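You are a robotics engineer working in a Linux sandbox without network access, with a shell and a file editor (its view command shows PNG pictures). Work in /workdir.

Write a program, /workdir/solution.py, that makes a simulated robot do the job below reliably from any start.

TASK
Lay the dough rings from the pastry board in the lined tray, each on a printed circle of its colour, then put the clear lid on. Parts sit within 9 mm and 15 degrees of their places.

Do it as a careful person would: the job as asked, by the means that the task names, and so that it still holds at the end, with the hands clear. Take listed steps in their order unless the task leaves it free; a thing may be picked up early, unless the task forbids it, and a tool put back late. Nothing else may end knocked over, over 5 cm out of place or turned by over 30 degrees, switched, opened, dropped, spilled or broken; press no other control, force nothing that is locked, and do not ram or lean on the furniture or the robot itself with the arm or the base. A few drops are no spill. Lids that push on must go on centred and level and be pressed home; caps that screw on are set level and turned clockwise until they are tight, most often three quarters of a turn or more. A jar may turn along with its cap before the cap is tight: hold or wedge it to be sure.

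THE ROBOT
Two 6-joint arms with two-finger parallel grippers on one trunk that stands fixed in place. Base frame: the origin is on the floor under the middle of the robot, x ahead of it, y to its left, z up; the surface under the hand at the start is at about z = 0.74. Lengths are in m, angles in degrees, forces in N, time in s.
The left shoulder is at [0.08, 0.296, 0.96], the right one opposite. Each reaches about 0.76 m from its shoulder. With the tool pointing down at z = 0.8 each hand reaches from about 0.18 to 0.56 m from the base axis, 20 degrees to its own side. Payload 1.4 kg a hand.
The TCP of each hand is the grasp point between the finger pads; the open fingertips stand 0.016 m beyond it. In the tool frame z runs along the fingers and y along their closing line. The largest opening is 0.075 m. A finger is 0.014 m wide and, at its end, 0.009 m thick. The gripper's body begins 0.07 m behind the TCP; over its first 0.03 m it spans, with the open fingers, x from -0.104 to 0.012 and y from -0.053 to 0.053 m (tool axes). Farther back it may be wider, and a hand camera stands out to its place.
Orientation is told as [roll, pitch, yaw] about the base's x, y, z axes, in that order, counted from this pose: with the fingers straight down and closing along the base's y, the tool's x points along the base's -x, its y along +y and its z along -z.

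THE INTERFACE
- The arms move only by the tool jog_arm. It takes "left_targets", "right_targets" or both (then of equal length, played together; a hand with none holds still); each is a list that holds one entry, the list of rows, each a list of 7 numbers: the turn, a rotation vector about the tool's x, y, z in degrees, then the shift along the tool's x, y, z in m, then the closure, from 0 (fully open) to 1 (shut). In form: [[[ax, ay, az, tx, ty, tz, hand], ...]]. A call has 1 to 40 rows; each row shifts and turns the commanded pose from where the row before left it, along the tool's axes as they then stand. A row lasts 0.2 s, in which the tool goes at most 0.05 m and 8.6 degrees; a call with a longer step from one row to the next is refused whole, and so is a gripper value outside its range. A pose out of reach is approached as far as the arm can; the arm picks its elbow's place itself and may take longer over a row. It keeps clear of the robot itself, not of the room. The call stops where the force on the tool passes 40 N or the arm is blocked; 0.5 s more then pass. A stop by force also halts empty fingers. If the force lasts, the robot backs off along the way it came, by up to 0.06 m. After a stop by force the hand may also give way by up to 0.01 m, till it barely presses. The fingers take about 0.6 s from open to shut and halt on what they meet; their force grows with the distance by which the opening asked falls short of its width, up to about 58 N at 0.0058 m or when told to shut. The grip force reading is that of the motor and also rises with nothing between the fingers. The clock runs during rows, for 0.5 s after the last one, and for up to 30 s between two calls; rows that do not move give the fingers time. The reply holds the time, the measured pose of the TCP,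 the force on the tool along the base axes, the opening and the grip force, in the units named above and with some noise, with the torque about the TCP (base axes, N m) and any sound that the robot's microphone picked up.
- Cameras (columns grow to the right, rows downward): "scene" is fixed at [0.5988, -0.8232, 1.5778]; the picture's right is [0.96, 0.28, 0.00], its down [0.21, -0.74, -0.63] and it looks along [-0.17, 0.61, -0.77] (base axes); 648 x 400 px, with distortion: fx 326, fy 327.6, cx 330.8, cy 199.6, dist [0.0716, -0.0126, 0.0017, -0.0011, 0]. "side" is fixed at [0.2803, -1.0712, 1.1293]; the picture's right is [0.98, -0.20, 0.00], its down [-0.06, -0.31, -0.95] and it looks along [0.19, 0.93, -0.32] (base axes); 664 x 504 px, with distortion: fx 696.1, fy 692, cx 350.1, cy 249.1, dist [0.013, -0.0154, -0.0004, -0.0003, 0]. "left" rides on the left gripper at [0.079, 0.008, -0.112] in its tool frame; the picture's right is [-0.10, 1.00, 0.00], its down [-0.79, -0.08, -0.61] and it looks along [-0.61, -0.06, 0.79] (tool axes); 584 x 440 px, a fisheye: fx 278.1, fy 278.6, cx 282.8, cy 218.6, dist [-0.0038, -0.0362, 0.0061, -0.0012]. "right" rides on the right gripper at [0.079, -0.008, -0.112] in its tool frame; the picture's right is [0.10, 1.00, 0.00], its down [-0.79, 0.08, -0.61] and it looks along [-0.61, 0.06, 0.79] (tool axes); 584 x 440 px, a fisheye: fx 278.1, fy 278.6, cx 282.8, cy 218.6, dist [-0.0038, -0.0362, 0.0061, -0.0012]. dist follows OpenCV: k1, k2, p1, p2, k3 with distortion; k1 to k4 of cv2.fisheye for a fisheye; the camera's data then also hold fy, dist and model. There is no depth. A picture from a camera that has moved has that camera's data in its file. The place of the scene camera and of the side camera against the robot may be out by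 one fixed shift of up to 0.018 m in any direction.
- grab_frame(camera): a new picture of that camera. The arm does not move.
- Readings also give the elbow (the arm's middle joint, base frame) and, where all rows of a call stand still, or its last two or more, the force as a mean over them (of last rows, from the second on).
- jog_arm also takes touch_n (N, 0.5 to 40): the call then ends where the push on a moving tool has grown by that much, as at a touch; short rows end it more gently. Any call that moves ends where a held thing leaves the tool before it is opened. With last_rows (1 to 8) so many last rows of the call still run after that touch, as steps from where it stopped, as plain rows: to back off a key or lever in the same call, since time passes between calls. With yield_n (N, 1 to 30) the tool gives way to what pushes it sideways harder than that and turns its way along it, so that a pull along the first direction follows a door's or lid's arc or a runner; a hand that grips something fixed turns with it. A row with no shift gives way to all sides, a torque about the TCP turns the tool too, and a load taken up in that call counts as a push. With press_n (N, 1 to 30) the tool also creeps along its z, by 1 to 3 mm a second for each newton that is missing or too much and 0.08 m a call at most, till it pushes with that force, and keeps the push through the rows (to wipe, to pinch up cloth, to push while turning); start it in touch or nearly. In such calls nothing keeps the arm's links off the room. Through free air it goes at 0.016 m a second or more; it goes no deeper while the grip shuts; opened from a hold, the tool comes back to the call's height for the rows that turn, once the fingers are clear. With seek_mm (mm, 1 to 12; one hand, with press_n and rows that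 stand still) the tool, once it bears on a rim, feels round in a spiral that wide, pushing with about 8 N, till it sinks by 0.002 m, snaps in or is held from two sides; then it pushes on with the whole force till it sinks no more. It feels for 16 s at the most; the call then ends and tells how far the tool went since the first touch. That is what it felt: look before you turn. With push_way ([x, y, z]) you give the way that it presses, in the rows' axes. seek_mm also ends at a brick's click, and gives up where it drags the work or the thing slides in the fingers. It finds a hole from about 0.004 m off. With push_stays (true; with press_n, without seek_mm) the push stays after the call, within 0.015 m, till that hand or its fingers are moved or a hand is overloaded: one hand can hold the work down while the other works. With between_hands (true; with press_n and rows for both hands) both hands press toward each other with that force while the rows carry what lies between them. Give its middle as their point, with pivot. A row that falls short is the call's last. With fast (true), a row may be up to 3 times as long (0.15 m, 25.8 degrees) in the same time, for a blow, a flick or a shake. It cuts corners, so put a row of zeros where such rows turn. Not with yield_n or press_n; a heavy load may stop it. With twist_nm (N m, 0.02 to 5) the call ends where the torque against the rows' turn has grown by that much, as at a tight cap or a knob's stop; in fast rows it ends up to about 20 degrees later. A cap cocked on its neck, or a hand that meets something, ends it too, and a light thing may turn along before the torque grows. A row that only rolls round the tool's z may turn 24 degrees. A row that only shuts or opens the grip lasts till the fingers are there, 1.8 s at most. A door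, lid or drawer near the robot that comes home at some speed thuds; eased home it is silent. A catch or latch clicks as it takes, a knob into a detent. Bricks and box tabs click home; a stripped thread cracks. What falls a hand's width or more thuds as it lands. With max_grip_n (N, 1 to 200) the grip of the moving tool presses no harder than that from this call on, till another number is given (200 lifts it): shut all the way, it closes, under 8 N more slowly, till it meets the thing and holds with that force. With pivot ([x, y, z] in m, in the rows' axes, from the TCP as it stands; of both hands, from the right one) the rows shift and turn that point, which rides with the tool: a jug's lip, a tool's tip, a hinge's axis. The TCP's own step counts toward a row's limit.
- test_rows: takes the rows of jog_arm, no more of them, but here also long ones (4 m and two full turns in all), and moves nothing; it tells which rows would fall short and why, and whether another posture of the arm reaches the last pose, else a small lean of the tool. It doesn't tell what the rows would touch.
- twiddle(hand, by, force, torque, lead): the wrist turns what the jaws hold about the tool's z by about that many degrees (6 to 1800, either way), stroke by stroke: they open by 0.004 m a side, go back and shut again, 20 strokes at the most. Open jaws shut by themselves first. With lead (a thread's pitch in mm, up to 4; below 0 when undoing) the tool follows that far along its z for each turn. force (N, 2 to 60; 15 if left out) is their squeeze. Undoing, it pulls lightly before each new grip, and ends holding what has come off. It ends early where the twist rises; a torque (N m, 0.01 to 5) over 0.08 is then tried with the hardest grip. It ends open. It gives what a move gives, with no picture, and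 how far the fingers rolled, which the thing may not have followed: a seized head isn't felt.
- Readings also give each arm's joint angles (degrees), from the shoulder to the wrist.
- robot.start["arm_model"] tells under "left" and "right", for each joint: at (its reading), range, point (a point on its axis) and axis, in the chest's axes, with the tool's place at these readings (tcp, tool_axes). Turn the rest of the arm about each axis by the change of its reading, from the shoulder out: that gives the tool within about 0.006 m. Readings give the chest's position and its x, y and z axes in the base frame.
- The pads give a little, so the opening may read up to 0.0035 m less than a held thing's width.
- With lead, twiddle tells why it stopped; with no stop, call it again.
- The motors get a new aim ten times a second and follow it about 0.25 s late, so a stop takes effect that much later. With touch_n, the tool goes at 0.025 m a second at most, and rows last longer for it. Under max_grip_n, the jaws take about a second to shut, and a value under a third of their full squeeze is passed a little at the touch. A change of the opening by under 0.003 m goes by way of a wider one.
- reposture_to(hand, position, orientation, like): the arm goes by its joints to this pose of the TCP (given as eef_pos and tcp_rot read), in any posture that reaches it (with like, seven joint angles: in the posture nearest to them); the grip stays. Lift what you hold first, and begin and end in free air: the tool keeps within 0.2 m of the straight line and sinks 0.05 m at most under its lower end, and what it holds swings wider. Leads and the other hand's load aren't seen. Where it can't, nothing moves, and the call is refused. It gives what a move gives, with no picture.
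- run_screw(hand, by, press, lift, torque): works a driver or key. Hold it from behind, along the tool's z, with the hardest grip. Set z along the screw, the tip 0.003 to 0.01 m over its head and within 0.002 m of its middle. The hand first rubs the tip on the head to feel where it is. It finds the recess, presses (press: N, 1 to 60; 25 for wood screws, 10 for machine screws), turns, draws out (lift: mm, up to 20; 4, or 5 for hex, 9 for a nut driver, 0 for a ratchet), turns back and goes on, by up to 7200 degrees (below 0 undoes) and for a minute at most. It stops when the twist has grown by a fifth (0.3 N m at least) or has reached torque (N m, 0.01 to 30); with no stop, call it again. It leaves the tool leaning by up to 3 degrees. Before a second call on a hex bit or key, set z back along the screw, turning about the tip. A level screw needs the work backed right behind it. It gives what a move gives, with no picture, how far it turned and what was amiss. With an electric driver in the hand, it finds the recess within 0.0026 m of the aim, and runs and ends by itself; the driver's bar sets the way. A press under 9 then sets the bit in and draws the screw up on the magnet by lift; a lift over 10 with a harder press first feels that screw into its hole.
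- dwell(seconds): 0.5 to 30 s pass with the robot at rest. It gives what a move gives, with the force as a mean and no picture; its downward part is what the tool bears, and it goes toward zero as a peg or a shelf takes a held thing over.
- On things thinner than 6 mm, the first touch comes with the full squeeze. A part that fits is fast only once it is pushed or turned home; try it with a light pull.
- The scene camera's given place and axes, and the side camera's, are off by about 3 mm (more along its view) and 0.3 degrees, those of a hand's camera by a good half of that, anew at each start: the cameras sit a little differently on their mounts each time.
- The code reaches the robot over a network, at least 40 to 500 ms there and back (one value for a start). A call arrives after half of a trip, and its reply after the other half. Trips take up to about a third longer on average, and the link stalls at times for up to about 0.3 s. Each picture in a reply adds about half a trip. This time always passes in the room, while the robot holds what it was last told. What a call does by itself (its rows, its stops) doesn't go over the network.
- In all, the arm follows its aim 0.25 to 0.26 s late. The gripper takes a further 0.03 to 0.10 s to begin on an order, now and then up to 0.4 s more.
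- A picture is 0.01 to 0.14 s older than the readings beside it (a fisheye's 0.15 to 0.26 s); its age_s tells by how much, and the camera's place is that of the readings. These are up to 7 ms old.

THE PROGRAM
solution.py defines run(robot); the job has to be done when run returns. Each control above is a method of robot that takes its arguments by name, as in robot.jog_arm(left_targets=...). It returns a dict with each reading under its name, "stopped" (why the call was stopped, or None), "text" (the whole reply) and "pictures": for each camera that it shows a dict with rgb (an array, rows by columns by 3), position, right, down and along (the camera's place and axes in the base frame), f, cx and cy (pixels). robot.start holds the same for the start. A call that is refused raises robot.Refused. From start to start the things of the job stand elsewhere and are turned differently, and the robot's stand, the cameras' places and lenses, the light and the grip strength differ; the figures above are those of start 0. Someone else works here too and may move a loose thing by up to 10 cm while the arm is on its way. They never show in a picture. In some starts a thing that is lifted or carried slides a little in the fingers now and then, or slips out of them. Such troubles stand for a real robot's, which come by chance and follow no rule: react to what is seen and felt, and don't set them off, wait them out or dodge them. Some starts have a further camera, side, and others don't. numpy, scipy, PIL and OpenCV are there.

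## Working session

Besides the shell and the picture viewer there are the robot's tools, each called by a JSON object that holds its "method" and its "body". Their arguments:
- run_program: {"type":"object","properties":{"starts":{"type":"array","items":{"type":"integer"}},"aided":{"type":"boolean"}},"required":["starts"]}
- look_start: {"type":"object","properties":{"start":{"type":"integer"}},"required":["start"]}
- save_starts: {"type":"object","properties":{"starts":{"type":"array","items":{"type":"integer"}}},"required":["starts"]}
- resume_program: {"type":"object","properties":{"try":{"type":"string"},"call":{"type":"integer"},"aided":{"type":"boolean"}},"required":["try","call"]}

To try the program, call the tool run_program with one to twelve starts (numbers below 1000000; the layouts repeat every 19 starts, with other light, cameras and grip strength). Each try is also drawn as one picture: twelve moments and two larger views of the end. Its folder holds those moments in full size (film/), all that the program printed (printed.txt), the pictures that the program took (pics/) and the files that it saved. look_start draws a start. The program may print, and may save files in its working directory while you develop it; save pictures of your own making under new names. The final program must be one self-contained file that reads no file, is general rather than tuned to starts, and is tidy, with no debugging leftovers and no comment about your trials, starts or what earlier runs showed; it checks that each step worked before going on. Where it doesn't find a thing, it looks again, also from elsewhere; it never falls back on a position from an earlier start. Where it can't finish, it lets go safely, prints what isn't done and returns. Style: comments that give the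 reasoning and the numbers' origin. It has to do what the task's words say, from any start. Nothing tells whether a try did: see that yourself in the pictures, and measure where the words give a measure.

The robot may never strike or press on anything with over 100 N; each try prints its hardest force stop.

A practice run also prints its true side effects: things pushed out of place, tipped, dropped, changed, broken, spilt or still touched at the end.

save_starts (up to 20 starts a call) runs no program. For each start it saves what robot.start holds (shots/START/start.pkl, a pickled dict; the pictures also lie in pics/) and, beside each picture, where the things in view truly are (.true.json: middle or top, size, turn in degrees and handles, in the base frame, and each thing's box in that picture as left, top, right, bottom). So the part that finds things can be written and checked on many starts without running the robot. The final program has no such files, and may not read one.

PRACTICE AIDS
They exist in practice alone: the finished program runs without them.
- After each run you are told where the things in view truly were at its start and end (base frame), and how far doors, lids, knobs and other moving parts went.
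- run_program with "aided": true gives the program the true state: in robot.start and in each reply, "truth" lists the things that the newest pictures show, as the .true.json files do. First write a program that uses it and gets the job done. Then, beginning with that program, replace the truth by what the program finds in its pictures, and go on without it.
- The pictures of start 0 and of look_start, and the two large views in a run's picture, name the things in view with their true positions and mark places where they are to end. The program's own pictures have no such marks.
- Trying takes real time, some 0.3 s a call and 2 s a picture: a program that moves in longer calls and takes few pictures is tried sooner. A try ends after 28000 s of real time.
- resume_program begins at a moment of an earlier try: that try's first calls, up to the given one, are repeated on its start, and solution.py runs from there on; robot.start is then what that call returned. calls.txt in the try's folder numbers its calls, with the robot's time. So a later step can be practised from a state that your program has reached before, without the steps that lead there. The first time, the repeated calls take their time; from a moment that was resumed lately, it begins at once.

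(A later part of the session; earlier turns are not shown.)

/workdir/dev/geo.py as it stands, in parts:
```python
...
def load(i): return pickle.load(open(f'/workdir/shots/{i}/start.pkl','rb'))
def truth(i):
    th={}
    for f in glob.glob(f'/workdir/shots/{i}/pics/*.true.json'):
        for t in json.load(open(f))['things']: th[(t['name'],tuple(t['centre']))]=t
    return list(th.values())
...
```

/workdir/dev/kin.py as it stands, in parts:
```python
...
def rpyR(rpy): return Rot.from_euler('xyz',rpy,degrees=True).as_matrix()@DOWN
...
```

```bash
cd /workdir; cat > dev/lay.py <<'E'
import sys; sys.path.insert(0,'/workdir/dev')
from geo import *
np.set_printoptions(precision=3,suppress=True,linewidth=200)
for i in range(19):
    th={}
    for k in (i,i+19):
        for t in truth(k): th[(t['name'],tuple(np.round(t['centre'],2)))]=t
    T=list(th.values()); R=np.array([t['centre'] for t in T if 'ring' in t['name']]); tr=[t for t in T if 'tray' in t['name']][0]
    d=np.minimum(np.hypot(R[:,0]-.06,R[:,1]-.3),np.hypot(R[:,0]-.06,R[:,1]+.3))
    s=load(i)
    print(i,len(R),'x',R[:,0].min(),R[:,0].max(),'y',R[:,1].min(),R[:,1].max(),'tray',tr['centre'][:2],'far',R[d>.66][:,:2].tolist(),'L',s['left_eef_pos'],'R',s['right_eef_pos'])
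E
python3 dev/lay.py; python3 - <<'E'
import pickle,numpy as np,sys
sys.path.insert(0,'/workdir/dev')
from kin import *
np.set_printoptions(precision=4,suppress=True,linewidth=200)
for i in (0,1,2,3,22):
    s=pickle.load(open(f'/workdir/shots/{i}/start.pkl','rb'))
    for h in ('left','right'):
        p=s['pictures'][h]; R=rpyR(s[h+'_tcp_rot']); C=np.stack([p['right'],p['down'],p['along']],1)
        print(i,h,R.T@(p['position']-np.array(s[h+'_eef_pos'])),Rot.from_matrix(R.T@C).as_euler('ZYZ',degrees=True),p['rgb'].shape,p['f'],p['cx'],p['cy'],p['model'],s[h+'_tcp_rot'])
E
```

```text
0 15 x 0.267 0.688 y -0.022 0.31 tray [0.454, -0.203] far [] L [0.3091, 0.2482, 1.0278] R [0.3185, -0.0942, 0.9603]
1 15 x 0.255 0.738 y -0.026 0.354 tray [0.42, -0.195] far [[0.738, 0.143]] L [0.3295, 0.2174, 0.9588] R [0.2664, -0.0512, 0.96]
2 16 x 0.387 0.7 y 0.107 0.47 tray [0.53, -0.104] far [] L [0.2917, 0.265, 1.0138] R [0.2694, -0.0292, 0.986]
3 15 x 0.33 0.74 y 0.007 0.324 tray [0.509, -0.189] far [[0.74, 0.121], [0.661, 0.011]] L [0.3456, 0.1914, 0.9592] R [0.2834, -0.426, 0.9805]
4 16 x 0.3 0.756 y -0.003 0.337 tray [0.484, -0.203] far [[0.756, 0.035]] L [0.3437, 0.1962, 0.9592] R [0.269, -0.0375, 0.9955]
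5 15 x 0.301 0.692 y -0.018 0.327 tray [0.497, -0.204] far [[0.692, 0.039]] L [0.2836, 0.1764, 1.01] R [0.2828, -0.4347, 0.9978]
6 15 x 0.335 0.775 y 0.081 0.461 tray [0.52, -0.095] far [[0.748, 0.086], [0.775, 0.373], [0.715, 0.19]] L [0.2537, 0.3439, 0.9595] R [0.3114, -0.3631, 0.9756]
7 15 x 0.279 0.747 y -0.068 0.353 tray [0.504, -0.204] far [[0.747, -0.068]] L [0.3494, 0.1815, 0.9603] R [0.3129, -0.1091, 0.9606]
8 15 x 0.337 0.702 y -0.007 0.37 tray [0.47, -0.195] far [[0.688, -0.007], [0.702, 0.107]] L [0.3029, 0.2524, 1.0036] R [0.2915, -0.412, 0.9562]
9 15 x 0.304 0.732 y -0.011 0.358 tray [0.47, -0.195] far [[0.732, 0.162], [0.687, 0.007]] L [0.3481, 0.1867, 0.9597] R [0.3206, -0.0871, 0.9601]
10 15 x 0.204 0.642 y -0.035 0.397 tray [0.374, -0.149] far [] L [0.339, 0.2023, 0.959] R [0.268, -0.0514, 0.9599]
11 15 x 0.374 0.775 y 0.081 0.43 tray [0.52, -0.095] far [[0.775, 0.101], [0.759, 0.29]] L [0.3606, 0.2918, 0.9602] R [0.2706, -0.0085, 0.9601]
12 15 x 0.363 0.779 y -0.012 0.345 tray [0.595, -0.208] far [[0.731, 0.246], [0.724, -0.011], [0.779, 0.102]] L [0.318, 0.2346, 1.0069] R [0.2853, -0.4215, 0.9591]
13 15 x 0.315 0.755 y -0.014 0.342 tray [0.482, -0.197] far [[0.755, 0.042], [0.654, -0.002]] L [0.3366, 0.2005, 0.9596] R [0.2895, -0.4182, 0.9574]
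14 15 x 0.229 0.705 y 0.006 0.351 tray [0.443, -0.196] far [[0.705, 0.049]] L [0.3631, 0.2285, 0.9595] R [0.3134, -0.1101, 0.9829]
15 15 x 0.232 0.679 y -0.057 0.349 tray [0.432, -0.204] far [[0.679, -0.057]] L [0.3396, 0.2034, 0.9595] R [0.2556, -0.0884, 1.0157]
16 15 x 0.227 0.66 y -0.035 0.353 tray [0.42, -0.195] far [] L [0.3318, 0.2145, 0.9593] R [0.2664, -0.061, 0.9597]
17 15 x 0.189 0.669 y 0.035 0.401 tray [0.385, -0.182] far [[0.669, 0.044]] L [0.2901, 0.1679, 0.9845] R [0.2671, -0.0553, 0.9878]
18 15 x 0.246 0.659 y -0.006 0.332 tray [0.436, -0.194] far [] L [0.3053, 0.2489, 0.959] R [0.2931, -0.4078, 0.9573]
0 left [ 0.0796  0.0087 -0.1132] [-174.3449   37.7748  -90.0795] (440, 584, 3) 278.1 282.8 218.6 fisheye [0.5, -0.1, -0.2]
0 right [ 0.0789 -0.0067 -0.1113] [174.5176  37.7819 -90.1522] (440, 584, 3) 278.1 282.8 218.6 fisheye [0.1, 0.1, 0.8]
1 left [ 0.0797  0.0076 -0.113 ] [-174.3489   37.751   -90.0648] (440, 584, 3) 278.1 282.8 218.6 fisheye [0.2, 0.1, -0.3]
1 right [ 0.0793 -0.0072 -0.1116] [174.442   37.6851 -90.0602] (440, 584, 3) 278.1 282.8 218.6 fisheye [-0.1, -0.2, 0.9]
2 left [ 0.0781  0.0084 -0.1132] [-174.3766   37.7231  -90.0806] (440, 584, 3) 278.1 282.8 218.6 fisheye [-0.6, 0.0, -0.1]
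2 right [ 0.0785 -0.0079 -0.1117] [174.4033  37.7911 -90.0867] (440, 584, 3) 278.1 282.8 218.6 fisheye [0.1, 0.1, 0.9]
3 left [ 0.0795  0.0089 -0.113 ] [-174.4213   37.6596  -89.985 ] (440, 584, 3) 278.1 282.8 218.6 fisheye [0.1, -0.1, -0.4]
3 right [ 0.0786 -0.0073 -0.1116] [174.3519  37.7351 -90.0002] (440, 584, 3) 278.1 282.8 218.6 fisheye [-0.3, 1.1, -0.5]
22 left [ 0.0787  0.0085 -0.1128] [-174.313    37.7789  -89.975 ] (440, 584, 3) 278.1 282.8 218.6 fisheye [-0.2, 0.0, -0.5]
22 right [ 0.0782 -0.0077 -0.1116] [174.4036  37.7924 -89.8913] (440, 584, 3) 278.1 282.8 218.6 fisheye [0.5, 0.5, 0.7]
```

```bash
cd /workdir; mkdir -p src; cat > src/a_geometry.py <<'E'
"""Lay the dough rings on the printed circles of their colour, then put the lid on the tray.

The arms are soft and their readings are off by some degrees, while the rings must go
between neighbours with a few millimetres to spare.  So the program
  * keeps one Kalman filter over each arm's errors and the places of tray and rings, fed by
    the hand cameras (Belief),
  * leads every joint by its friction lag and trims the last millimetres (Arm),
  * picks hand, yaw and tilt of each grasp for reach and clearance (Planner), and
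  * always works from what it last saw, so a moved or lost ring is just another ring to lay (Job).
Lengths are in m and angles in radians, unless a name or comment says otherwise.
"""
import itertools

import cv2
import numpy as np
from scipy.spatial.transform import Rotation

DEG = np.pi / 180
UP = np.array([0.0, 0.0, 1.0])

# The arm's links and ranges, from robot.start["arm_model"] (its third joint is fixed and left out).
COLUMN = np.array([0.06, 0.30, 0.96])   # where the left arm's first axis stands; the right is mirrored
SHOULDER, UPPER_ARM, FOREARM, WRIST = 0.02, 0.264, 0.2522, 0.074
STRAIGHT_ELBOW = 13.76 * DEG
TCP_FROM_WRIST = np.array([0.044, 0.0, 0.1664])
JOINT_LOW = np.array([-140, -85, 19, -87, 3, -117]) * DEG
JOINT_HIGH = np.array([140, 117, 174, 87, 177, 117]) * DEG

# The things' sizes, measured in the pictures.
TABLE_Z, BOARD_Z, TRAY_FLOOR_Z, TRAY_TOP_Z = 0.740, 0.749, 0.7425, 0.782
RING_CORE, TUBE_WIDTH, TUBE_HEIGHT = 0.017, 0.0083, 0.0078   # a torus: its middle line and the tube's half axes
RING_RADIUS = RING_CORE + TUBE_WIDTH
CIRCLE_RADIUS = 0.026
TRAY_HALF = np.array([0.179, 0.1285])
TRAY_WALL = 0.034                        # from the outer rim in to the flat floor
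CELLS = np.array([(column, row) for row in (-1, 0, 1) for column in range(-2, 3)], float)
CELL_PITCH = np.array([0.0586, 0.0644])
COLOURS = ("plain", "cocoa", "pandan")

# The fingertips end 0.016 beyond the TCP; 7 mm short of that, the pads meet a lying ring at its waist.
GRASP = np.array([0.0, 0.0, 0.009])
FULL_OPENING = 0.075


# ---------------------------------------------------------------- geometry

def unit(v):
    return v / (np.linalg.norm(v, axis=-1, keepdims=True) + 1e-12)


def ramp(x, zero, one):
    return np.clip((x - zero) / (one - zero), 0, 1)


def turn(axis, angle):
    """Rotation matrices about base axis 0, 1 or 2."""
    i, j = (axis + 1) % 3, (axis + 2) % 3
    m = np.zeros(np.shape(angle) + (3, 3))
    m[..., axis, axis] = 1
    m[..., i, i] = m[..., j, j] = np.cos(angle)
    m[..., j, i] = np.sin(angle)
    m[..., i, j] = -m[..., j, i]
    return m


def pose(rotation, position):
    m = np.zeros(np.shape(rotation)[:-2] + (4, 4))
    m[..., :3, :3], m[..., :3, 3], m[..., 3, 3] = rotation, position, 1
    return m


def small_pose(six):
    """A pose from a shift and a rotation vector."""
    return pose(Rotation.from_rotvec(six[3:]).as_matrix(), six[:3])


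def carry(frame, points):
    """Points given in a frame (or in each of a stack of frames), in that frame's parent."""
    points = np.asarray(points, float)
    shift = frame[..., None, :3, 3] if points.ndim > 1 else frame[..., :3, 3]
    return points @ np.swapaxes(frame[..., :3, :3], -1, -2) + shift


def heading(yaw, tilt, roll=0.0):
    """Tool axes with the fingers leaning from straight down by tilt, toward the direction yaw."""
    return turn(2, yaw) @ turn(1, np.pi - tilt) @ turn(2, roll)


def aim(point, rotation, held=GRASP):
    """The tool pose that puts the tool's point `held` on `point`."""
    return pose(rotation, point - rotation @ held)


def raised(frame, by):
    return pose(frame[..., :3, :3], frame[..., :3, 3] + by * UP)


def difference(a, b):
    """Rotation vector and shift from pose a to pose b, in a's axes."""
    step = np.linalg.inv(a) @ b
    return Rotation.from_matrix(step[:3, :3]).as_rotvec(), step[:3, 3]


def box_distance(points, box):
    """Signed distance in plan from a rectangle (middle, yaw, half sides)."""
    middle, yaw, half = box
    out = np.abs((points[..., :2] - middle) @ turn(2, yaw)[:2, :2]) - half
    return np.linalg.norm(np.maximum(out, 0), axis=-1) + np.minimum(out.max(-1), 0)


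def column_of(side):
    """Foot of an arm's first axis; side is +1 for the right arm and -1 for the left."""
    return COLUMN * (1, -side, 1)


def forward(side, q):
    """Tool pose at joint angles q, and a point on each joint's axis with its direction."""
    plane = turn(2, side * q[0])
    shoulder = column_of(side) + SHOULDER * plane[:, 0]
    elbow = shoulder + UPPER_ARM * (plane @ turn(1, q[1]))[:, 2]
    wrist = elbow + FOREARM * (plane @ turn(1, q[1] + q[2] - STRAIGHT_ELBOW))[:, 2]
    hand = plane @ turn(1, q[1] + q[2] + q[3])
    flange = wrist + WRIST * hand[:, 2]
    tool = hand @ turn(0, side * (q[4] - np.pi / 2)) @ turn(2, side * q[5])
    points = np.array([column_of(side), shoulder, elbow, wrist, flange, flange])
    axes = np.array([side * UP, *[plane[:, 1]] * 3, side * hand[:, 0], side * tool[:, 2]])
    return pose(tool, flange + tool @ TCP_FROM_WRIST), points, axes


def inverse(side, tool):
    """Joint angles for a tool pose (or a stack of them); out of reach, the elbow comes out straight."""
    flange = carry(tool, -TCP_FROM_WRIST) - column_of(side)
    azimuth = np.arctan2(flange[..., 1], flange[..., 0])
    m = turn(2, -azimuth) @ tool[..., :3, :3]
    pitch = np.arctan2(m[..., 0, 2], m[..., 2, 2]) % (2 * np.pi)
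    out = np.hypot(flange[..., 0], flange[..., 1]) - SHOULDER - WRIST * np.sin(pitch)
    up = flange[..., 2] - WRIST * np.cos(pitch)
    bend = np.arccos(np.clip((out**2 + up**2 - UPPER_ARM**2 - FOREARM**2) / (2 * UPPER_ARM * FOREARM), -1, 1))
    shoulder = np.arctan2(out, up) - np.arctan2(FOREARM * np.sin(bend), UPPER_ARM + FOREARM * np.cos(bend))
    elbow = bend + STRAIGHT_ELBOW
    return np.stack([side * azimuth, shoulder, elbow, pitch - shoulder - elbow,
                     np.pi / 2 - side * np.arcsin(m[..., 1, 2]), side * np.arctan2(m[..., 1, 0], m[..., 1, 1])], -1)


def between(side, a, b, share):
    """A pose part way from a to b; it swings round the arm's column, so it stays in reach and off the trunk."""
    ends = [complex(*(t[:2, 3] - column_of(side)[:2])) for t in (a, b)]
    radius = abs(ends[0]) + share * (abs(ends[1]) - abs(ends[0]))
    azimuth = np.angle(ends[0]) + share * np.angle(ends[1] / ends[0])
    position = column_of(side) + radius * turn(2, azimuth)[:, 0]
    position[2] = a[2, 3] + share * (b[2, 3] - a[2, 3])
    return pose(a[:3, :3] @ Rotation.from_rotvec(share * difference(a, b)[0]).as_matrix(), position)


def finger_points(opening):
    """Corners of slices through both fingers, in tool axes: [finger, point, xyz].

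    A finger is 14 by 9 mm at its end; the edge away from the camera flares by 42 degrees, up to the body.
    """
    slices = [(x, opening / 2 + y, 0.016 - back)
              for back in (0, 0.008, 0.016, 0.03, 0.045, 0.065, 0.086)
              for x in np.linspace(0.007, -min(0.007 + 0.9 * back + 3 * max(back - 0.045, 0), 0.104), 3)
              for y in (0, 0.009 + 0.15 * max(back - 0.016, 0))]
    return np.array([slices, np.multiply(slices, (1, -1, 1))])


# The gripper's body as the task gives it, and the camera: a cube of about 26 mm round its lens.
BODY_POINTS = np.array([(x, y, -0.07) for x in (-0.104, -0.046, 0.012) for y in (-0.053, 0, 0.053)])
CAMERA_CUBE = np.array(list(itertools.product((-0.013, 0.013), repeat=3)))

E
cat > src/b_vision.py <<'E'

# ---------------------------------------------------------------- pictures

AROUND = np.linspace(0, 2 * np.pi, 48, endpoint=False)
SPOKES = np.stack([np.cos(AROUND), np.sin(AROUND), 0 * AROUND], -1)


def grey_of(rgb):
    """A camera's colour cast: the commonest (log R/G, log B/G) in a wide view, which is the grey table and wall."""
    pixels = rgb[::3, ::3].reshape(-1, 3).astype(float)
    pixels = pixels[(pixels.min(1) > 50) & (pixels.max(1) < 240)]
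    if len(pixels) < 100:
        return np.zeros(2)
    chroma = np.log(pixels[:, [0, 2]] / pixels[:, [1]])
    mode = np.median(chroma, 0)
    for radius in (0.15, 0.1, 0.06, 0.06):
        distance = np.linalg.norm(chroma - mode, axis=1)
        mode = np.median(chroma[distance <= max(radius, distance.min())], 0)
    return mode


def robust_solve(rows, misses, usable, scale, stiffness):
    """Least squares that sheds misses well over `scale`; `stiffness` holds each unknown near zero."""
    weights = usable.astype(float)
    for width in (4, 3, 2, 1, 1, 1):
        weighted = rows * weights[:, None]
        solution = np.linalg.solve(weighted.T @ rows + np.diag(stiffness), weighted.T @ misses)
        left = misses - rows @ solution
        weights = usable / (1 + (left / (width * scale)) ** 2) ** 2
    return solution, usable & (np.abs(left) < 1.5 * scale)


def peak_offsets(profiles, steps):
    """Where along each profile its highest value lies, refined by a parabola."""
    top = profiles[:, 1:-1].argmax(1) + 1
    before, at, after = (profiles[np.arange(len(top)), top + k] for k in (-1, 0, 1))
    refine = np.clip((before - after) / (2 * (before - 2 * at + after) - 1e-9), -1, 1)
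    return steps[top] + refine * (steps[1] - steps[0])


class View:
    """One picture of a hand camera, with the camera's pose as far as it is known."""

    def __init__(self, picture, grey, camera):
        self.camera = camera
        self.focal = np.array([picture["f"], picture["fy"]])
        self.centre = np.array([picture["cx"], picture["cy"]])
        self.distortion = np.asarray(picture["dist"], float)
        rgb = cv2.GaussianBlur(picture["rgb"].astype(np.float32), (0, 0), 0.6) + 2
        self.log = np.log(rgb + 6)
        # Log colour ratios do not change with shadow.  Against grey, (red, blue) is about (.05, -.20) on
        # plain dough, (.33, -.26) on cocoa, (-.18, -.56) on pandan and (.16, -.25) on the board's wood.
        green = rgb[..., 1]
        red = np.log(rgb[..., 0] / green) - np.float32(grey[0])
        blue = np.log(rgb[..., 2] / green) - np.float32(grey[1])
        lit = ramp(green, 12, 26)
        bright = ramp(green / np.percentile(green, 70), 0.35, 0.6)
        self.dough = [
            ramp(red, 0.15, 0.07) * ramp(red, -0.1, -0.03) * ramp(blue, -0.06, -0.17) * ramp(blue, -0.42, -0.32) * bright,
            ramp(red, 0.19, 0.29) * ramp(blue, -0.5, -0.42) * ramp(blue, 0.1, 0.0) * lit,
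            ramp(red, -0.02, -0.13) * ramp(blue, -0.2, -0.4) * lit]
        self.wood = ramp(red, 0.06, 0.11) * ramp(blue, -0.1, -0.17)
        self.blue = ramp(blue - red, 0.2, 0.6) * ramp(blue, 0.05, 0.2) * lit
        # The fisheye's picture ends in a black rim at about 290 px from its middle.
        v, u = np.indices(green.shape)
        self.clear = (np.hypot(u - self.centre[0], v - self.centre[1]) < 0.985 * self.focal[0]).astype(np.float32)

    @property
    def eye(self):
        return self.camera[:3, 3]

    def project(self, points):
        local = (points - self.eye) @ self.camera[:3, :3]
        off_axis = np.hypot(local[..., 0], local[..., 1]) + 1e-12
        angle = np.minimum(np.arctan2(off_axis, local[..., 2]), 1.5)
        bent = angle * np.polyval([*self.distortion[::-1], 1], angle**2)
        return local[..., :2] * (bent / off_axis)[..., None] * self.focal + self.centre

    def sample(self, image, points):
        pixels = self.project(points).astype(np.float32)
        return cv2.remap(np.asarray(image, np.float32), pixels[..., 0], pixels[..., 1], cv2.INTER_LINEAR)

    def hide(self, points):
        """Leave out the part of the picture that something with these corner points covers."""
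        hull = cv2.convexHull(np.round(self.project(points)).astype(np.int32))
        cv2.fillConvexPoly(self.clear, hull, 0)
        cv2.polylines(self.clear, [hull], True, 0, 5)

    def slant(self, points):
        """Angle from the vertical under which the points are seen."""
        return np.arccos(unit(self.eye - points)[..., 2])

    def on_level(self, point, z):
        """Where the line of sight through a point meets the height z."""
        return self.eye + (point - self.eye) * (z - self.eye[2]) / (point[2] - self.eye[2])

    def spots(self, images, z, bands, least):
        """Middles of round patterns in the plan view of each image at height z, as (image's index, point).

        bands lists the pattern as (inner radius, outer radius, weight of the mean over that band).
        """
        cell = 0.002
        reach = np.arange(-1, 1, cell / min(1.8 * (self.eye[2] - z) + 0.04, 0.6)) * min(1.8 * (self.eye[2] - z) + 0.04, 0.6)
        grid = np.stack(np.broadcast_arrays(self.eye[0] + reach, self.eye[1] + reach[:, None], z), -1)
        clear = self.sample(self.clear, grid)
        radius = np.hypot(*np.mgrid[-18:19, -18:19]) * cell
        kernel = sum(weight * (band := (radius >= inner) & (radius < outer)) / band.sum() for inner, outer, weight in bands)
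        found = []
        for index, image in enumerate(images):
            score = cv2.filter2D(self.sample(image, grid) * clear, -1, kernel)
            peaks = (score >= cv2.dilate(score, np.ones((17, 17)))) & (score > least)
            found += [(index, point) for point in grid[peaks][:30]]
        return found

    def ring_outline(self, middle, axis):
        """Points on the silhouette of a ring, and the silhouette's outward normals there."""
        sight = unit(middle - self.eye)
        across = unit(np.cross(sight, self.camera[:3, 1]))
        normals = SPOKES[:, :1] * across + SPOKES[:, 1:2] * np.cross(sight, across)
        for _ in range(3):
            along = (normals @ axis)[:, None]
            flat = normals - along * axis
            tube = np.sqrt(TUBE_WIDTH**2 * (1 - along**2) + (TUBE_HEIGHT * along) ** 2)
            points = middle + RING_CORE * unit(flat) + (TUBE_WIDTH**2 * flat + TUBE_HEIGHT**2 * along * axis) / tube
            rays = unit(points - self.eye)
            normals = unit(normals - (normals * rays).sum(1, keepdims=True) * rays)
        return points, normals

    def fit_ring(self, colour, middle, axis=UP):
        """Fit a ring's silhouette near `middle`.  Gives its middle (the range comes from its size)
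        and the share of the outline that agrees, or None."""
        steps = np.linspace(-0.006, 0.006, 31)
        for _ in range(3):
            points, normals = self.ring_outline(middle, axis)
            probes = points[:, None] + normals[:, None] * steps[:, None]
            dough = self.sample(self.dough[colour], probes)
            fall = cv2.GaussianBlur(-np.gradient(dough, axis=1), (9, 1), 1.5)
            usable = ((dough[:, :10].mean(1) > 0.4) & (dough[:, -6:].mean(1) < 0.35)
                      & (self.sample(self.clear, probes[:, 10:21]).min(1) > 0.5))
            if usable.sum() < 14:
                return None
            distance = np.linalg.norm(middle - self.eye)
            shift, agree = robust_solve(normals, peak_offsets(fall, steps), usable,
                                        0.0005 + 0.5 * distance / self.focal[0], np.full(3, 0.002))
            middle = middle + shift
        # An outline seen from one side only would trade place against size.
        if np.linalg.norm(SPOKES[agree].sum(0)) > 0.55 * agree.sum():
            return None
        return middle, agree.mean()

    def dough_at(self, colour, middle):
        """How much of a ring's top shows its colour, or None where that can't be seen."""
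        top = (middle + RING_CORE * SPOKES)[None]
        if self.sample(self.clear, top).mean() < 0.8:
            return None
        return self.sample(self.dough[colour], top).mean()

    def rings(self, expected):
        """All rings in view as (colour, middle, share of the outline seen); `expected` are further places to try."""
        bands = ((0.011, 0.023, 1), (0, 0.005, -0.3), (0.029, 0.036, -0.7))
        found = []
        for colour, seed in self.spots(self.dough, BOARD_Z + 0.004, bands, 0.3) + expected:
            if self.slant(seed) > 68 * DEG or any(np.linalg.norm(self.on_level(f[1], seed[2]) - seed) < 0.02 for f in found):
                continue
            fit = self.fit_ring(colour, seed)
            if fit and fit[1] > 0.4 and 0.85 < np.linalg.norm(fit[0] - self.eye) / np.linalg.norm(seed - self.eye) < 1.2:
                found.append((colour, *fit))
        return found

    def fit_circle(self, middle):
        """Fit a printed circle near `middle`: its colour, middle and the share of its line seen, or None."""
        steps, radius = np.linspace(-0.004, 0.004, 33), CIRCLE_RADIUS
        for _ in range(3):
            probes = middle + SPOKES[:, None] * (radius + steps[:, None])
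            # All three inks are dark in blue, and the paper is bright.
            ink = cv2.GaussianBlur(-self.sample(self.log[..., 2], probes), (17, 1), 3)
            usable = ((ink.max(1) > ink[:, 0] + 0.08) & (ink.max(1) > ink[:, -1] + 0.04)
                      & (self.sample(self.clear, probes).min(1) > 0.5))
            if usable.sum() < 24:
                return None
            shift, agree = robust_solve(np.c_[SPOKES[:, :2], np.ones(len(SPOKES))], peak_offsets(ink, steps),
                                        usable, 0.0007, np.full(3, 0.01))
            middle, radius = middle + (*shift[:2], 0), radius + shift[2]
        if agree.mean() < 0.6 or abs(radius / CIRCLE_RADIUS - 1) > 0.12:
            return None
        line, paper = self.sample(self.log, middle + SPOKES[agree] * np.array([radius, 0.6 * radius])[:, None, None])
        red, green, blue = np.median(paper - line, 0)   # what the ink takes from the paper's light
        colour = 2 if red > green else 0 if green < 0.55 * blue else 1
        return (colour, middle, agree.mean()) if blue > 0.1 else None

    def circles(self, rings):
        """All printed circles in view that no ring lies on."""
        lines = np.minimum(cv2.morphologyEx(self.log[..., 2], cv2.MORPH_BLACKHAT, np.ones((11, 11))), 0.3)
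        covered = [self.on_level(middle, TRAY_FLOOR_Z + TUBE_HEIGHT) for _, middle, _ in rings]
        found = []
        for _, seed in self.spots([lines], TRAY_FLOOR_Z, ((0.024, 0.028, 1), (0.009, 0.02, -1)), 0.07):
            free = all(np.linalg.norm(seed - c) > 0.04 for c in covered)
            if free and self.slant(seed) < 62 * DEG and (fit := self.fit_circle(seed)):
                found.append(fit)
        return found

E
cat > src/c_belief.py <<'E'

# ---------------------------------------------------------------- what is known

# An arm's errors, six numbers each: joint offsets; sag per metre of the hand's lever; backlash;
# a wobble that changes as the joints move; the arm's seat and the camera's seat (shift, turn).
OFFSET, SAG, BACKLASH, WOBBLE, SEAT, MOUNT = (slice(6 * k, 6 * k + 6) for k in range(6))
WOBBLE_SIZE = np.array([0.06, 0.08, 0.08, 0.1, 0.1, 0.1]) * DEG
ERROR_MEAN = np.r_[np.zeros(6), np.array([0, 1.8, 0, 2, 2, 0]) * DEG,
                   np.array([-0.14, -0.06, -0.03, -0.06, -0.11, -0.1]) * DEG, np.zeros(18)]
ERROR_SIZE = np.r_[np.full(6, 2.5 * DEG), np.array([0, 1.5, 1.5, 3, 3, 0]) * DEG, np.full(6, 0.05 * DEG), WOBBLE_SIZE,
                   0.012, 0.012, 0.008, np.full(3, 0.8 * DEG), np.full(3, 0.001), np.full(3, 0.2 * DEG)]
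TRAY = slice(72, 77)   # x, y, yaw and the circles' two pitches follow both arms' errors in the filter's state


class Ring:
    """A ring that has been seen; its place is kept by the Belief."""

    def __init__(self, colour):
        self.colour = colour
        self.failures = 0   # tries with it that went wrong
        self.layings = 0    # times that it was set down


class Belief:
    """An extended Kalman filter over the arms' errors, the tray's pose and the rings' places."""

    def __init__(self):
        self.state = np.r_[ERROR_MEAN, ERROR_MEAN, 0, 0, 0, CELL_PITCH]
        self.spread = np.diag(np.r_[ERROR_SIZE, ERROR_SIZE, 0, 0, 0, 0.0003, 0.0003] ** 2)
        self.rings = []
        self.cell_colours = None   # None while the tray's place is unknown
        self.tray_hint = None      # where circles were last seen
        self.board = self.lid = None
        x, y = np.meshgrid(np.arange(0.16, 0.9, 0.004), np.arange(-0.6, 0.7, 0.004))
        self.plan_grid = np.stack([x, y, np.full_like(x, BOARD_Z)], -1)
        self.wood = np.zeros(x.shape)

    # -- arms

    @staticmethod
    def part(side):
        return slice(0, 36) if side > 0 else slice(36, 72)

    def joint_errors(self, side, q, last_way):
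        """True less read joint angles, and the hand's lever about each joint."""
        errors = self.state[self.part(side)]
        tool, points, axes = forward(side, q)
        lever = -np.cross(axes, carry(tool, (-0.04, 0, -0.09)) - points)[:, 2]
        return errors[OFFSET] + errors[SAG] * lever + errors[BACKLASH] * last_way + errors[WOBBLE], lever

    def seat(self, side):
        column = pose(np.eye(3), column_of(side))
        return column @ small_pose(self.state[self.part(side)][SEAT]) @ np.linalg.inv(column)

    def tool(self, side, q, last_way):
        """Where the tool truly is at the readings q."""
        return self.seat(side) @ forward(side, q + self.joint_errors(side, q, last_way)[0])[0]

    def readings_for(self, side, tool, last_way):
        """The joint readings at which the tool is truly at this pose."""
        true = inverse(side, np.linalg.inv(self.seat(side)) @ tool)
        q = true - self.state[self.part(side)][OFFSET]
        return true - self.joint_errors(side, q, last_way)[0]

    def mount(self, arm):
        return arm.mount @ small_pose(self.state[self.part(arm.side)][MOUNT])

    def camera(self, arm):
        return self.tool(arm.side, arm.q, arm.last_way) @ self.mount(arm)

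    def camera_motions(self, arm):
        """How the camera turns and shifts (about the base's origin) with each of the arm's errors."""
        errors, lever = self.joint_errors(arm.side, arm.q, arm.last_way)
        _, points, axes = forward(arm.side, arm.q + errors)
        seat, camera = self.seat(arm.side), self.camera(arm)
        axes = axes @ seat[:3, :3].T
        joints = np.c_[axes, np.cross(carry(seat, points), axes)]

        def free(own_axes, about):
            return np.r_[np.c_[np.zeros((3, 3)), own_axes], np.c_[own_axes, np.cross(about, own_axes)]]

        return np.r_[joints, joints * lever[:, None], joints * arm.last_way[:, None], joints,
                     free(np.eye(3), column_of(arm.side)), free(camera[:3, :3].T, camera[:3, 3])]

    def arm_moved(self, side, travel):
        """The wobble forgets its value over some 8 degrees of a joint's travel."""
        index = np.arange(len(self.state))[self.part(side)][WOBBLE]
        keep = np.exp(-(travel + 0.1 * DEG) / (8 * DEG))
        self.state[index] *= keep
        self.spread[index] *= keep[:, None]
        self.spread[:, index] *= keep
        self.spread[index, index] += (1 - keep**2) * WOBBLE_SIZE**2

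    # -- things

    def slot(self, ring):
        return TRAY.stop + 3 * self.rings.index(ring) + np.arange(3)

    def place(self, ring):
        return self.state[self.slot(ring)]

    def loosen(self, index, by):
        self.spread[index, index] += np.square(by)

    def add(self, ring, place, doubt):
        self.rings.append(ring)
        self.state = np.r_[self.state, place]
        self.spread = np.pad(self.spread, (0, 3))
        self.loosen(self.slot(ring), doubt)

    def forget(self, ring):
        keep = np.delete(np.arange(len(self.state)), self.slot(ring))
        self.state, self.spread = self.state[keep], self.spread[np.ix_(keep, keep)]
        self.rings.remove(ring)

    def hand_was_at(self, point):
        """Fingers may have nudged what lies near them."""
        for ring in self.rings:
            if np.linalg.norm(self.place(ring) - point) < 0.095:
                self.loosen(self.slot(ring), (0.0015, 0.0015, 0.0002))
        self.loosen(TRAY.start + np.arange(3), (0.0002, 0.0002, 0.001))

    def cells(self):
        x, y, yaw, *pitch = self.state[TRAY]
        return carry(pose(turn(2, yaw), (x, y, TRAY_FLOOR_Z)), np.c_[CELLS * pitch, np.zeros(len(CELLS))])

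    def tray_box(self):
        return self.state[TRAY][:2], self.state[TRAY][2], TRAY_HALF

    def level_at(self, point):
        """Height of what a ring at this place lies on, and whether it is well clear of any step."""
        if self.cell_colours is not None and (inside := -box_distance(point, self.tray_box())) > 0:
            return TRAY_FLOOR_Z, inside > TRAY_WALL + 0.02
        inside = -box_distance(point, self.board) if self.board else -1
        return (BOARD_Z if inside > 0 else TABLE_Z), not -0.03 < inside < 0.01

    def correct(self, rows, misses, noise):
        """The Kalman update for misses = rows @ (truth - state) + noise; gives the step and the new spread."""
        cross = self.spread @ rows.T
        gain = np.linalg.solve(rows @ cross + np.diag(noise**2), cross.T).T
        spread = self.spread - gain @ cross.T
        return gain @ misses, (spread + spread.T) / 2

    def rest_rings(self):
        """Rings on the table and on the board lie at known heights, which ties down the plane."""
        for ring in self.rings:
            place, z = self.place(ring), self.slot(ring)[2]
            level, flat = self.level_at(place)
            miss = level + TUBE_HEIGHT - place[2]
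            if flat and level != TRAY_FLOOR_Z and abs(miss) < 0.002 + 2 * np.sqrt(self.spread[z, z]):
                step, self.spread = self.correct(np.eye(len(self.state))[[z]], np.array([miss]), np.array([0.0007]))
                self.state += step

    # -- pictures

    def predict(self, arm, view, marks):
        """Pixels of the marks (rings, or numbers of cells), their slopes against the state, and their noise."""
        view.camera = self.camera(arm)
        cells, motions = self.cells(), self.camera_motions(arm)
        points = np.array([self.place(m) if isinstance(m, Ring) else cells[m] for m in marks])
        pixels = view.project(points)
        slopes = np.swapaxes(view.project(points[:, None] + 1e-6 * np.eye(3)) - pixels[:, None], 1, 2) / 1e-6
        rows = np.zeros((len(marks), 2, len(self.state)))
        plan = turn(2, self.state[TRAY][2])[:, :2]
        for row, mark, point, slope in zip(rows, marks, points, slopes):
            row[:, self.part(arm.side)] = -slope @ (np.cross(motions[:, :3], point) + motions[:, 3:]).T
            if isinstance(mark, Ring):
                row[:, self.slot(mark)] = slope
            else:
                row[:, TRAY] = slope @ np.c_[np.eye(3)[:, :2], np.cross(UP, point - cells.mean(0)), plan * CELLS[mark]]
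        # A fit is good to a third of a pixel, plus a little for the shape: dough is less true than print.
        shape = np.array([0.0005 if isinstance(m, Ring) else 0.0002 for m in marks])
        noise = np.hypot(0.35, shape * view.focal[0] / np.linalg.norm(points - view.eye, axis=1))
        return pixels, rows.reshape(2 * len(marks), -1), np.repeat(noise, 2)

    def match(self, arm, view, marks, allowed, pixels):
        """Pair marks with found pixels.  The errors of one picture go together, so each likely first pair
        is tried, and the others are added one by one given those before.  Gives {mark's index: pixel's index}."""
        if not allowed.any():
            return {}
        expected, rows, noise = self.predict(arm, view, marks)
        count = np.arange(len(marks))

        def odds(mean, spread, open_pairs):
            blocks = spread.reshape(len(marks), 2, len(marks), 2)[count, :, count] + 1e-9 * np.eye(2)
            miss = pixels - mean.reshape(-1, 1, 2)
            far = np.einsum("mpi,mij,mpj->mp", miss, np.linalg.inv(blocks), miss)
            # Against a stray find, of which there is about one in a picture of 10^5 px.
            log_odds = np.log(1e5 / (2 * np.pi)) - 0.5 * (far + np.log(np.abs(np.linalg.det(blocks)))[:, None])
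            return np.where(open_pairs & (far < 20), log_odds, -np.inf)

        start = expected.ravel(), rows @ self.spread @ rows.T + np.diag(noise**2), allowed
        first = odds(*start)
        best, tried = (0, {}), set()
        for pair in zip(*np.unravel_index(np.argsort(-first, axis=None)[:60], first.shape)):
            if pair in tried:
                continue
            (mean, spread, open_pairs), table, total, pairs = start, first, 0, {}
            while table[pair] > 0:
                total, pairs[pair[0]] = total + table[pair], pair[1]
                own = slice(2 * pair[0], 2 * pair[0] + 2)
                gain = spread[:, own] @ np.linalg.inv(spread[own, own])
                mean, spread = mean + gain @ (pixels[pair[1]] - mean[own]), spread - gain @ spread[own]
                open_pairs = open_pairs.copy()
                open_pairs[pair[0]] = open_pairs[:, pair[1]] = False
                table = odds(mean, spread, open_pairs)
                pair = np.unravel_index(table.argmax(), table.shape)
            tried.update(pairs.items())
            best = max(best, (total, pairs), key=lambda entry: entry[0])
        return best[1]

    def absorb(self, arm, view, marks, pixels):
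        """An iterated update, since the first errors of some degrees are too large for one linear step."""
        if not marks:
            return
        before = self.state.copy()
        for _ in range(3):
            expected, rows, noise = self.predict(arm, view, marks)
            step, spread = self.correct(rows, (np.array(pixels) - expected).ravel() + rows @ (self.state - before), noise)
            self.state = before + step
        self.spread = spread
        view.camera = self.camera(arm)

    def find_tray(self, view, circles, rings):
        """Lay the grid of 5 by 3 cells over the circles (and the rings on them) seen in one picture.
        It counts only if both outer columns and all rows show, else it could be off by a whole cell."""
        points = np.array([view.on_level(f[1], TRAY_FLOOR_Z + lift)[:2] @ (1, 1j)
                           for finds, lift in ((circles, 0), (rings, TUBE_HEIGHT)) for f in finds])
        if len(points) < 10:
            return False
        colours, grid = np.array([f[0] for f in circles + rings]), (CELLS * CELL_PITCH) @ (1, 1j)
        turned = np.exp(1j * np.arange(-90, 90, 2) * DEG)[:, None, None] * (grid - grid[:, None])
        guesses = (points[:, None, None, None] + turned).reshape(-1, len(grid))
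        score = sum(np.maximum(0, 0.015 - np.abs(guesses - point).min(1)) for point in points)
        distance = np.abs(guesses[score.argmax()][:, None] - points)
        cell, find = np.nonzero(distance < 0.015)
        if len(cell) < 10 or np.ptp(CELLS[cell, 0]) < 4 or len(set(CELLS[cell, 1])) < 3:
            return False
        rows = [np.bincount(colours[find[CELLS[cell, 1] == row]]).argmax() for row in (-1, 0, 1)]
        (middle, way), *_ = np.linalg.lstsq(np.c_[np.ones(len(cell)), grid[cell]], points[find], rcond=None)
        if len(set(rows)) < 3 or np.abs(middle + way * grid[cell] - points[find]).mean() > 0.005:
            return False
        self.cell_colours = np.repeat(rows, 5)
        self.state[TRAY][:3] = middle.real, middle.imag, np.angle(way)
        self.loosen(TRAY.start + np.arange(3), (0.01, 0.01, 0.05))
        return True

    def see(self, arm, view):
        """Take in one picture: the arm's errors, the tray, rings that are new, moved or gone, and the board."""
        rings = view.rings([(ring.colour, self.place(ring)) for ring in self.rings])
        circles = view.circles(rings)
        finds, seen_from = rings + circles, view.camera
        pixels = view.project(np.reshape([f[1] for f in finds], (-1, 3)))
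        fresh = self.cell_colours is None and self.find_tray(view, circles, rings)
        marks = list(self.rings) + ([] if self.cell_colours is None else list(range(len(CELLS))))
        kinds = [m.colour if isinstance(m, Ring) else 3 + self.cell_colours[m] for m in marks]
        allowed = np.equal.outer(kinds, [f[0] + 3 * (k >= len(rings)) for k, f in enumerate(finds)])
        pairs = self.match(arm, view, marks, allowed, pixels)
        if fresh:   # its place came from this very picture, so it says nothing about the arm
            self.loosen(TRAY.start + np.arange(3), (0.1, 0.1, 0.3))
        self.absorb(arm, view, [marks[m] for m in pairs], [pixels[k] for k in pairs.values()])

        shift = view.camera @ np.linalg.inv(seen_from)
        strays = [(k, f[0], carry(shift, f[1]), f[2]) for k, f in enumerate(finds) if k not in pairs.values()]
        stray_circles = [view.on_level(point, TRAY_FLOOR_Z) for k, _, point, _ in strays if k >= len(rings)]
        if len(stray_circles) >= 2:
            self.tray_hint = np.median(stray_circles, 0)
            if self.cell_colours is not None and sum(np.linalg.norm(self.cells() - c, axis=1).min() > 0.005
                                                     for c in stray_circles) >= 2:
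                self.cell_colours = None   # the tray has been moved
        unseen = [ring for k, ring in enumerate(self.rings) if k not in pairs]
        self.sort_out_rings(arm, view, unseen, [(*s[1:], pixels[s[0]]) for s in strays if s[0] < len(rings)])
        self.map_board(view)

    def sort_out_rings(self, arm, view, unseen, strays):
        """Enter rings that were found where none was expected, and drop those that are plainly gone."""
        new, pixels = [], []
        for colour, point, share, pixel in strays:
            place = view.on_level(point, BOARD_Z + 0.004)
            place = view.on_level(point, self.level_at(place)[0] + TUBE_HEIGHT)
            if share < 0.55 or view.slant(place) > 62 * DEG:
                continue
            near = [ring for ring in self.rings if ring.colour == colour and np.linalg.norm(self.place(ring) - place) < 0.03]
            if any(ring not in unseen for ring in near):
                continue
            ring = near[0] if near else Ring(colour)
            if near:
                self.forget(ring)
                unseen.remove(ring)
            self.add(ring, place, (0.1, 0.1, 0.004 if self.level_at(place)[1] and self.board else 0.007))
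            new.append(ring)
            pixels.append(pixel)
        self.absorb(arm, view, new, pixels)
        for ring in unseen:
            dough = view.dough_at(ring.colour, self.place(ring))
            crowded = any(np.linalg.norm(self.place(ring) - self.place(other)) < 0.03 and other.colour == ring.colour
                          for other in self.rings if other is not ring and other not in unseen)
            if crowded or dough is not None and dough < 0.15 and view.slant(self.place(ring)) < 55 * DEG:
                self.forget(ring)

    def map_board(self, view):
        """Keep a plan of where wood shows, newer pictures counting more, and box its largest patch."""
        weight = (0.5 * self.sample_free(view) * (view.slant(self.plan_grid) < 55 * DEG))
        self.wood += weight * (view.sample(view.wood, self.plan_grid) - self.wood)
        patch = cv2.morphologyEx((self.wood > 0.45).astype(np.uint8), cv2.MORPH_OPEN, np.ones((3, 3)))
        _, labels, stats, _ = cv2.connectedComponentsWithStats(patch)
        areas = stats[1:, cv2.CC_STAT_AREA]
        if len(areas) and areas.max() > 1000:   # 13 cm square, in cells of 4 mm
            middle, sides, angle = cv2.minAreaRect(self.plan_grid[labels == areas.argmax() + 1][:, :2].astype(np.float32))
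            self.board = np.array(middle), angle * DEG, np.array(sides) / 2

    def sample_free(self, view):
        dough = cv2.dilate(np.max(view.dough, 0), np.ones((5, 5)))
        return view.sample(view.clear * (dough < 0.5), self.plan_grid)

E
cat > dev/off1.py <<'E'
# offline check of perception + filter on the old logs
import sys,pickle,time
exec(''.join(open(f'/workdir/src/{n}.py').read() for n in('a_geometry','b_vision','c_belief')))
np.set_printoptions(precision=2,suppress=True,linewidth=220)
def rpy(r): return Rotation.from_euler('xyz',r,degrees=True).as_matrix()@np.diag([-1.,1,-1])
def campose(p): return pose(Rotation.from_matrix(np.stack([p['right'],p['down'],p['along']],1)).as_matrix(),p['position'])
class A: pass
run=sys.argv[1]; L=pickle.load(open(f'/workdir/runs/{run}/log.pkl','rb')); st=L['start']; B=Belief(); arms={}
for h,s in(('right',1),('left',-1)):
    a=arms[h]=A(); a.side=s; T=pose(rpy(st[h+'_tcp_rot']),st[h+'_eef_pos']); a.mount=np.linalg.inv(T)@campose(st['pictures'][h]); a.q=inverse(s,T); a.greys=[grey_of(st['pictures'][h]['rgb'])]
pics=[l for l in L['log'] if l['kind']=='pic']
if len(sys.argv)>2: pics=[pics[i] for i in eval(sys.argv[2])]
for i,l in enumerate(pics):
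    a=arms[l['hand']]; p=l['r']['pictures'][l['cam']]; q=inverse(a.side,campose(p)@np.linalg.inv(a.mount)); B.arm_moved(a.side,abs(q-a.q)+.1); a.q=q
    a.last_way=np.clip((inverse(a.side,pose(l['cR'],l['cp']))-q)/(.2*DEG),-1,1); t=time.time()
    v=View(p,np.median(a.greys,0),B.camera(a)); T0=B.tool(a.side,a.q,a.last_way)
    for f in finger_points(.075): v.hide(carry(T0,f))
    v.hide(carry(T0,BODY_POINTS))
    n=[]; m=B.match
    def mm(*x):
        r=Belief.match(B,*x); n.extend([len(r),len(x[-1])]); return r
    B.match=mm; B.see(a,v); T1=B.tool(a.side,a.q,a.last_way)
    print(i,l['hand'][0],n,len(B.rings),'T' if B.cell_colours is not None else '-',(T1[:3,3]-T0[:3,3])*1000,'%.2fs'%(time.time()-t),end=' |\n' if i%2 else ' | ')
    if i==0: cv2.imwrite('/workdir/view/a.png',(p['rgb'][...,::-1]*(.5+.5*v.clear[...,None])+60*(1-v.clear[...,None])).astype(np.uint8))
tr=np.array([t['centre'] for t in st['truth'] if 'ring' in t['name']]); print()
for r in B.rings:
    d=B.place(r)-tr; print(r.colour,B.place(r)*1000,d[np.linalg.norm(d,axis=1).argmin()]*1000)
print(B.state[TRAY]*1000,B.cell_colours,[t for t in st['truth'] if 'tray' in t['name']],B.board)
for s in(1,-1): e=B.state[B.part(s)]; print(e[:18]/DEG,e[24:27]*1000,e[27:30]/DEG,e[30:33]*1000,e[33:]/DEG)
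E
python3 dev/off1.py 005_start0
```

```text
0 r [0, 10] 4 - [-0.  0. -0.] 0.35s | 1 r [4, 18] 6 - [-2.45  0.01 -3.78] 0.47s |
2 r [3, 10] 6 - [-4.55 -2.05  6.92] 0.33s | 3 r [4, 15] 6 - [ 1.7  -0.26 -2.16] 0.48s |
4 r [3, 10] 6 - [0.98 1.11 0.32] 0.35s | 5 r [5, 15] 6 - [-0.99 -1.1  -0.51] 0.46s |
6 r [5, 23] 14 - [ 0.28  2.23 -1.56] 0.82s | 7 r [3, 11] 14 - [-0.46  1.59  0.55] 0.29s |
8 r [12, 23] 14 - [ 0.87  0.42 -3.23] 0.57s | 9 r [21, 21] 14 T [-0.37 -0.43  3.91] 0.56s |
10 r [23, 23] 14 T [-1.33  2.41  0.31] 0.38s | 11 r [26, 26] 14 T [-0.43 -1.21  0.78] 0.53s |
12 r [21, 22] 14 T [-0.4  -0.82 -0.36] 0.44s | 13 r [20, 20] 14 T [-0.49  3.16 -0.51] 0.50s |
14 r [19, 20] 14 T [ 1.35 -0.13 -0.38] 0.37s | 15 r [20, 20] 14 T [-0.42  0.86 -0.36] 0.39s |
16 r [16, 17] 14 T [ 0.39 -0.66  0.5 ] 0.46s | 17 r [12, 14] 14 T [ 0.28 -0.43 -0.06] 0.26s |
18 r [17, 17] 14 T [ 0.29 -0.61 -0.24] 0.26s | 19 r [19, 19] 14 T [0.27 0.91 0.68] 0.32s |
20 r [14, 14] 14 T [0.3  0.29 0.32] 0.29s | 21 r [24, 24] 14 T [-0.05  0.15  0.25] 0.44s |
22 r [19, 19] 14 T [-0.4   0.42 -0.41] 0.33s | 23 r [10, 10] 14 T [ 0.26 -0.93  0.43] 0.40s |
24 r [6, 6] 14 T [0.13 0.04 0.22] 0.23s | 25 r [15, 15] 14 T [-0.06  0.81 -0.17] 0.29s |
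26 r [15, 15] 14 T [ 0.41 -0.22  0.53] 0.35s | 27 r [23, 23] 14 T [-0.25  0.95  0.03] 0.53s |
28 r [11, 11] 14 T [0.18 0.13 0.26] 0.25s | 29 r [11, 11] 14 T [ 0.18 -0.09 -0.02] 0.22s |
30 r [15, 15] 14 T [ 0.17 -0.01  0.28] 0.25s | 31 r [10, 11] 14 T [ 0.41 -0.71  0.36] 0.25s |
32 r [15, 16] 14 T [-0.18 -0.08 -0.06] 0.34s | 33 r [18, 18] 14 T [-0.06 -0.07 -0.04] 0.42s |
34 r [10, 11] 14 T [ 0.15 -0.23 -0.01] 0.27s | 35 r [17, 19] 14 T [ 0.06  0.1  -0.21] 0.35s |
36 l [9, 9] 14 T [-1.34  4.13  4.26] 0.25s | 37 l [11, 11] 14 T [-0.82 -3.72 -1.1 ] 0.28s |
38 l [10, 11] 15 T [ 3.31 -1.71  0.51] 0.36s | 39 l [6, 6] 15 T [ 0.94  0.7  -0.34] 0.20s |
40 l [10, 10] 15 T [ 0.3  -0.18 -0.69] 0.23s | 41 l [8, 8] 15 T [0.36 1.29 0.27] 0.28s |
42 l [19, 19] 15 T [ 0.   -0.09 -0.54] 0.47s | 43 l [8, 8] 15 T [-0.19 -0.62 -0.07] 0.25s |
44 l [7, 7] 15 T [-0.36  0.15 -0.34] 0.35s | 45 l [4, 4] 15 T [-0.49  0.37  1.16] 0.38s |
46 l [9, 9] 15 T [-0.68 -0.86 -0.33] 0.21s | 47 l [15, 15] 15 T [ 0.46 -0.18  0.63] 0.33s |
48 l [9, 9] 15 T [ 0.03 -1.5   0.1 ] 0.26s | 49 l [19, 19] 15 T [0.31 0.05 0.23] 0.44s |
50 l [9, 9] 15 T [-0.05  0.66 -0.24] 0.25s | 51 l [18, 18] 15 T [-0.32 -0.48 -0.09] 0.51s |
52 l [4, 4] 15 T [-0.91 -1.72 -0.82] 0.21s | 53 l [10, 10] 15 T [ 0.21  0.27 -0.39] 0.25s |
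54 l [16, 16] 15 T [ 0.23  0.21 -0.04] 0.43s | 55 l [11, 11] 15 T [-0.   -0.13 -0.05] 0.36s |
56 l [14, 14] 15 T [ 0.24 -0.05 -0.04] 0.38s | 57 l [7, 8] 15 T [ 0.06 -0.    0.14] 0.28s |
58 l [9, 9] 15 T [ 0.93 -0.97  0.52] 0.50s | 59 l [15, 15] 15 T [ 0.11 -1.2  -0.02] 0.46s |

0 [416.54 -11.78 757.32] [-0.46 -2.78  0.32]
2 [431.59  77.19 755.49] [ 0.59 -1.81 -1.51]
0 [636.45 -29.05 746.84] [ 0.45 -7.05 -1.16]
2 [691.72 157.86 745.9 ] [ 3.72 -6.14 -2.1 ]
0 [286.98  78.36 757.72] [-0.02 -0.64  0.72]
0 [269.83 255.95 757.03] [2.83 0.95 0.03]
0 [349.02 303.99 747.19] [ 5.02 -0.01 -0.81]
1 [359.58  77.32 756.85] [ 0.58 -0.68 -0.15]
1 [289.04 151.44 757.18] [1.04 0.44 0.18]
1 [361.17 223.53 757.1 ] [3.17 0.53 0.1 ]
2 [286.54   7.49 755.82] [-0.46  0.49 -1.18]
2 [483.17 307.72 746.23] [ 5.17 -2.28 -1.77]
1 [438.16 174.15 757.11] [ 2.16 -1.85  0.11]
2 [671.24 247.37 746.17] [ 5.24 -4.63 -1.83]
1 [501.38 -19.09 754.47] [-0.62 -6.09 -2.53]
[ 449.78 -206.86  -22.     58.67   64.17] [2 2 2 2 2 1 1 1 1 1 0 0 0 0 0] [{'name': 'lined tray', 'centre': [0.454, -0.203, 0.761], 'size': [0.257, 0.358, 0.042], 'yaw': -90.0, 'tilt': 0, 'foot_top_z': [0.74, 0.782]}] (array([0.39, 0.12]), 1.5707963267948966, array([0.15, 0.15]))
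[-0.83  0.35  0.58  1.37 -0.3   1.48  0.    1.39 -0.85  4.38  3.51  0.   -0.15 -0.07 -0.02 -0.02 -0.08 -0.09] [ 0.63 -0.03 -3.09] [ 0.06 -1.24 -0.19] [-0.01  0.63  0.14] [-0.05 -0.09 -0.06]
[ 0.64 -0.21  0.61 -2.13 -0.61 -0.39  0.    1.19 -0.96  2.98  4.38  0.   -0.12 -0.05 -0.03 -0.07 -0.15 -0.14] [-3.33  3.21 -2.29] [ 0.24 -0.8  -0.12] [1.01 1.2  0.03] [ 0.15  0.02 -0.09]
```

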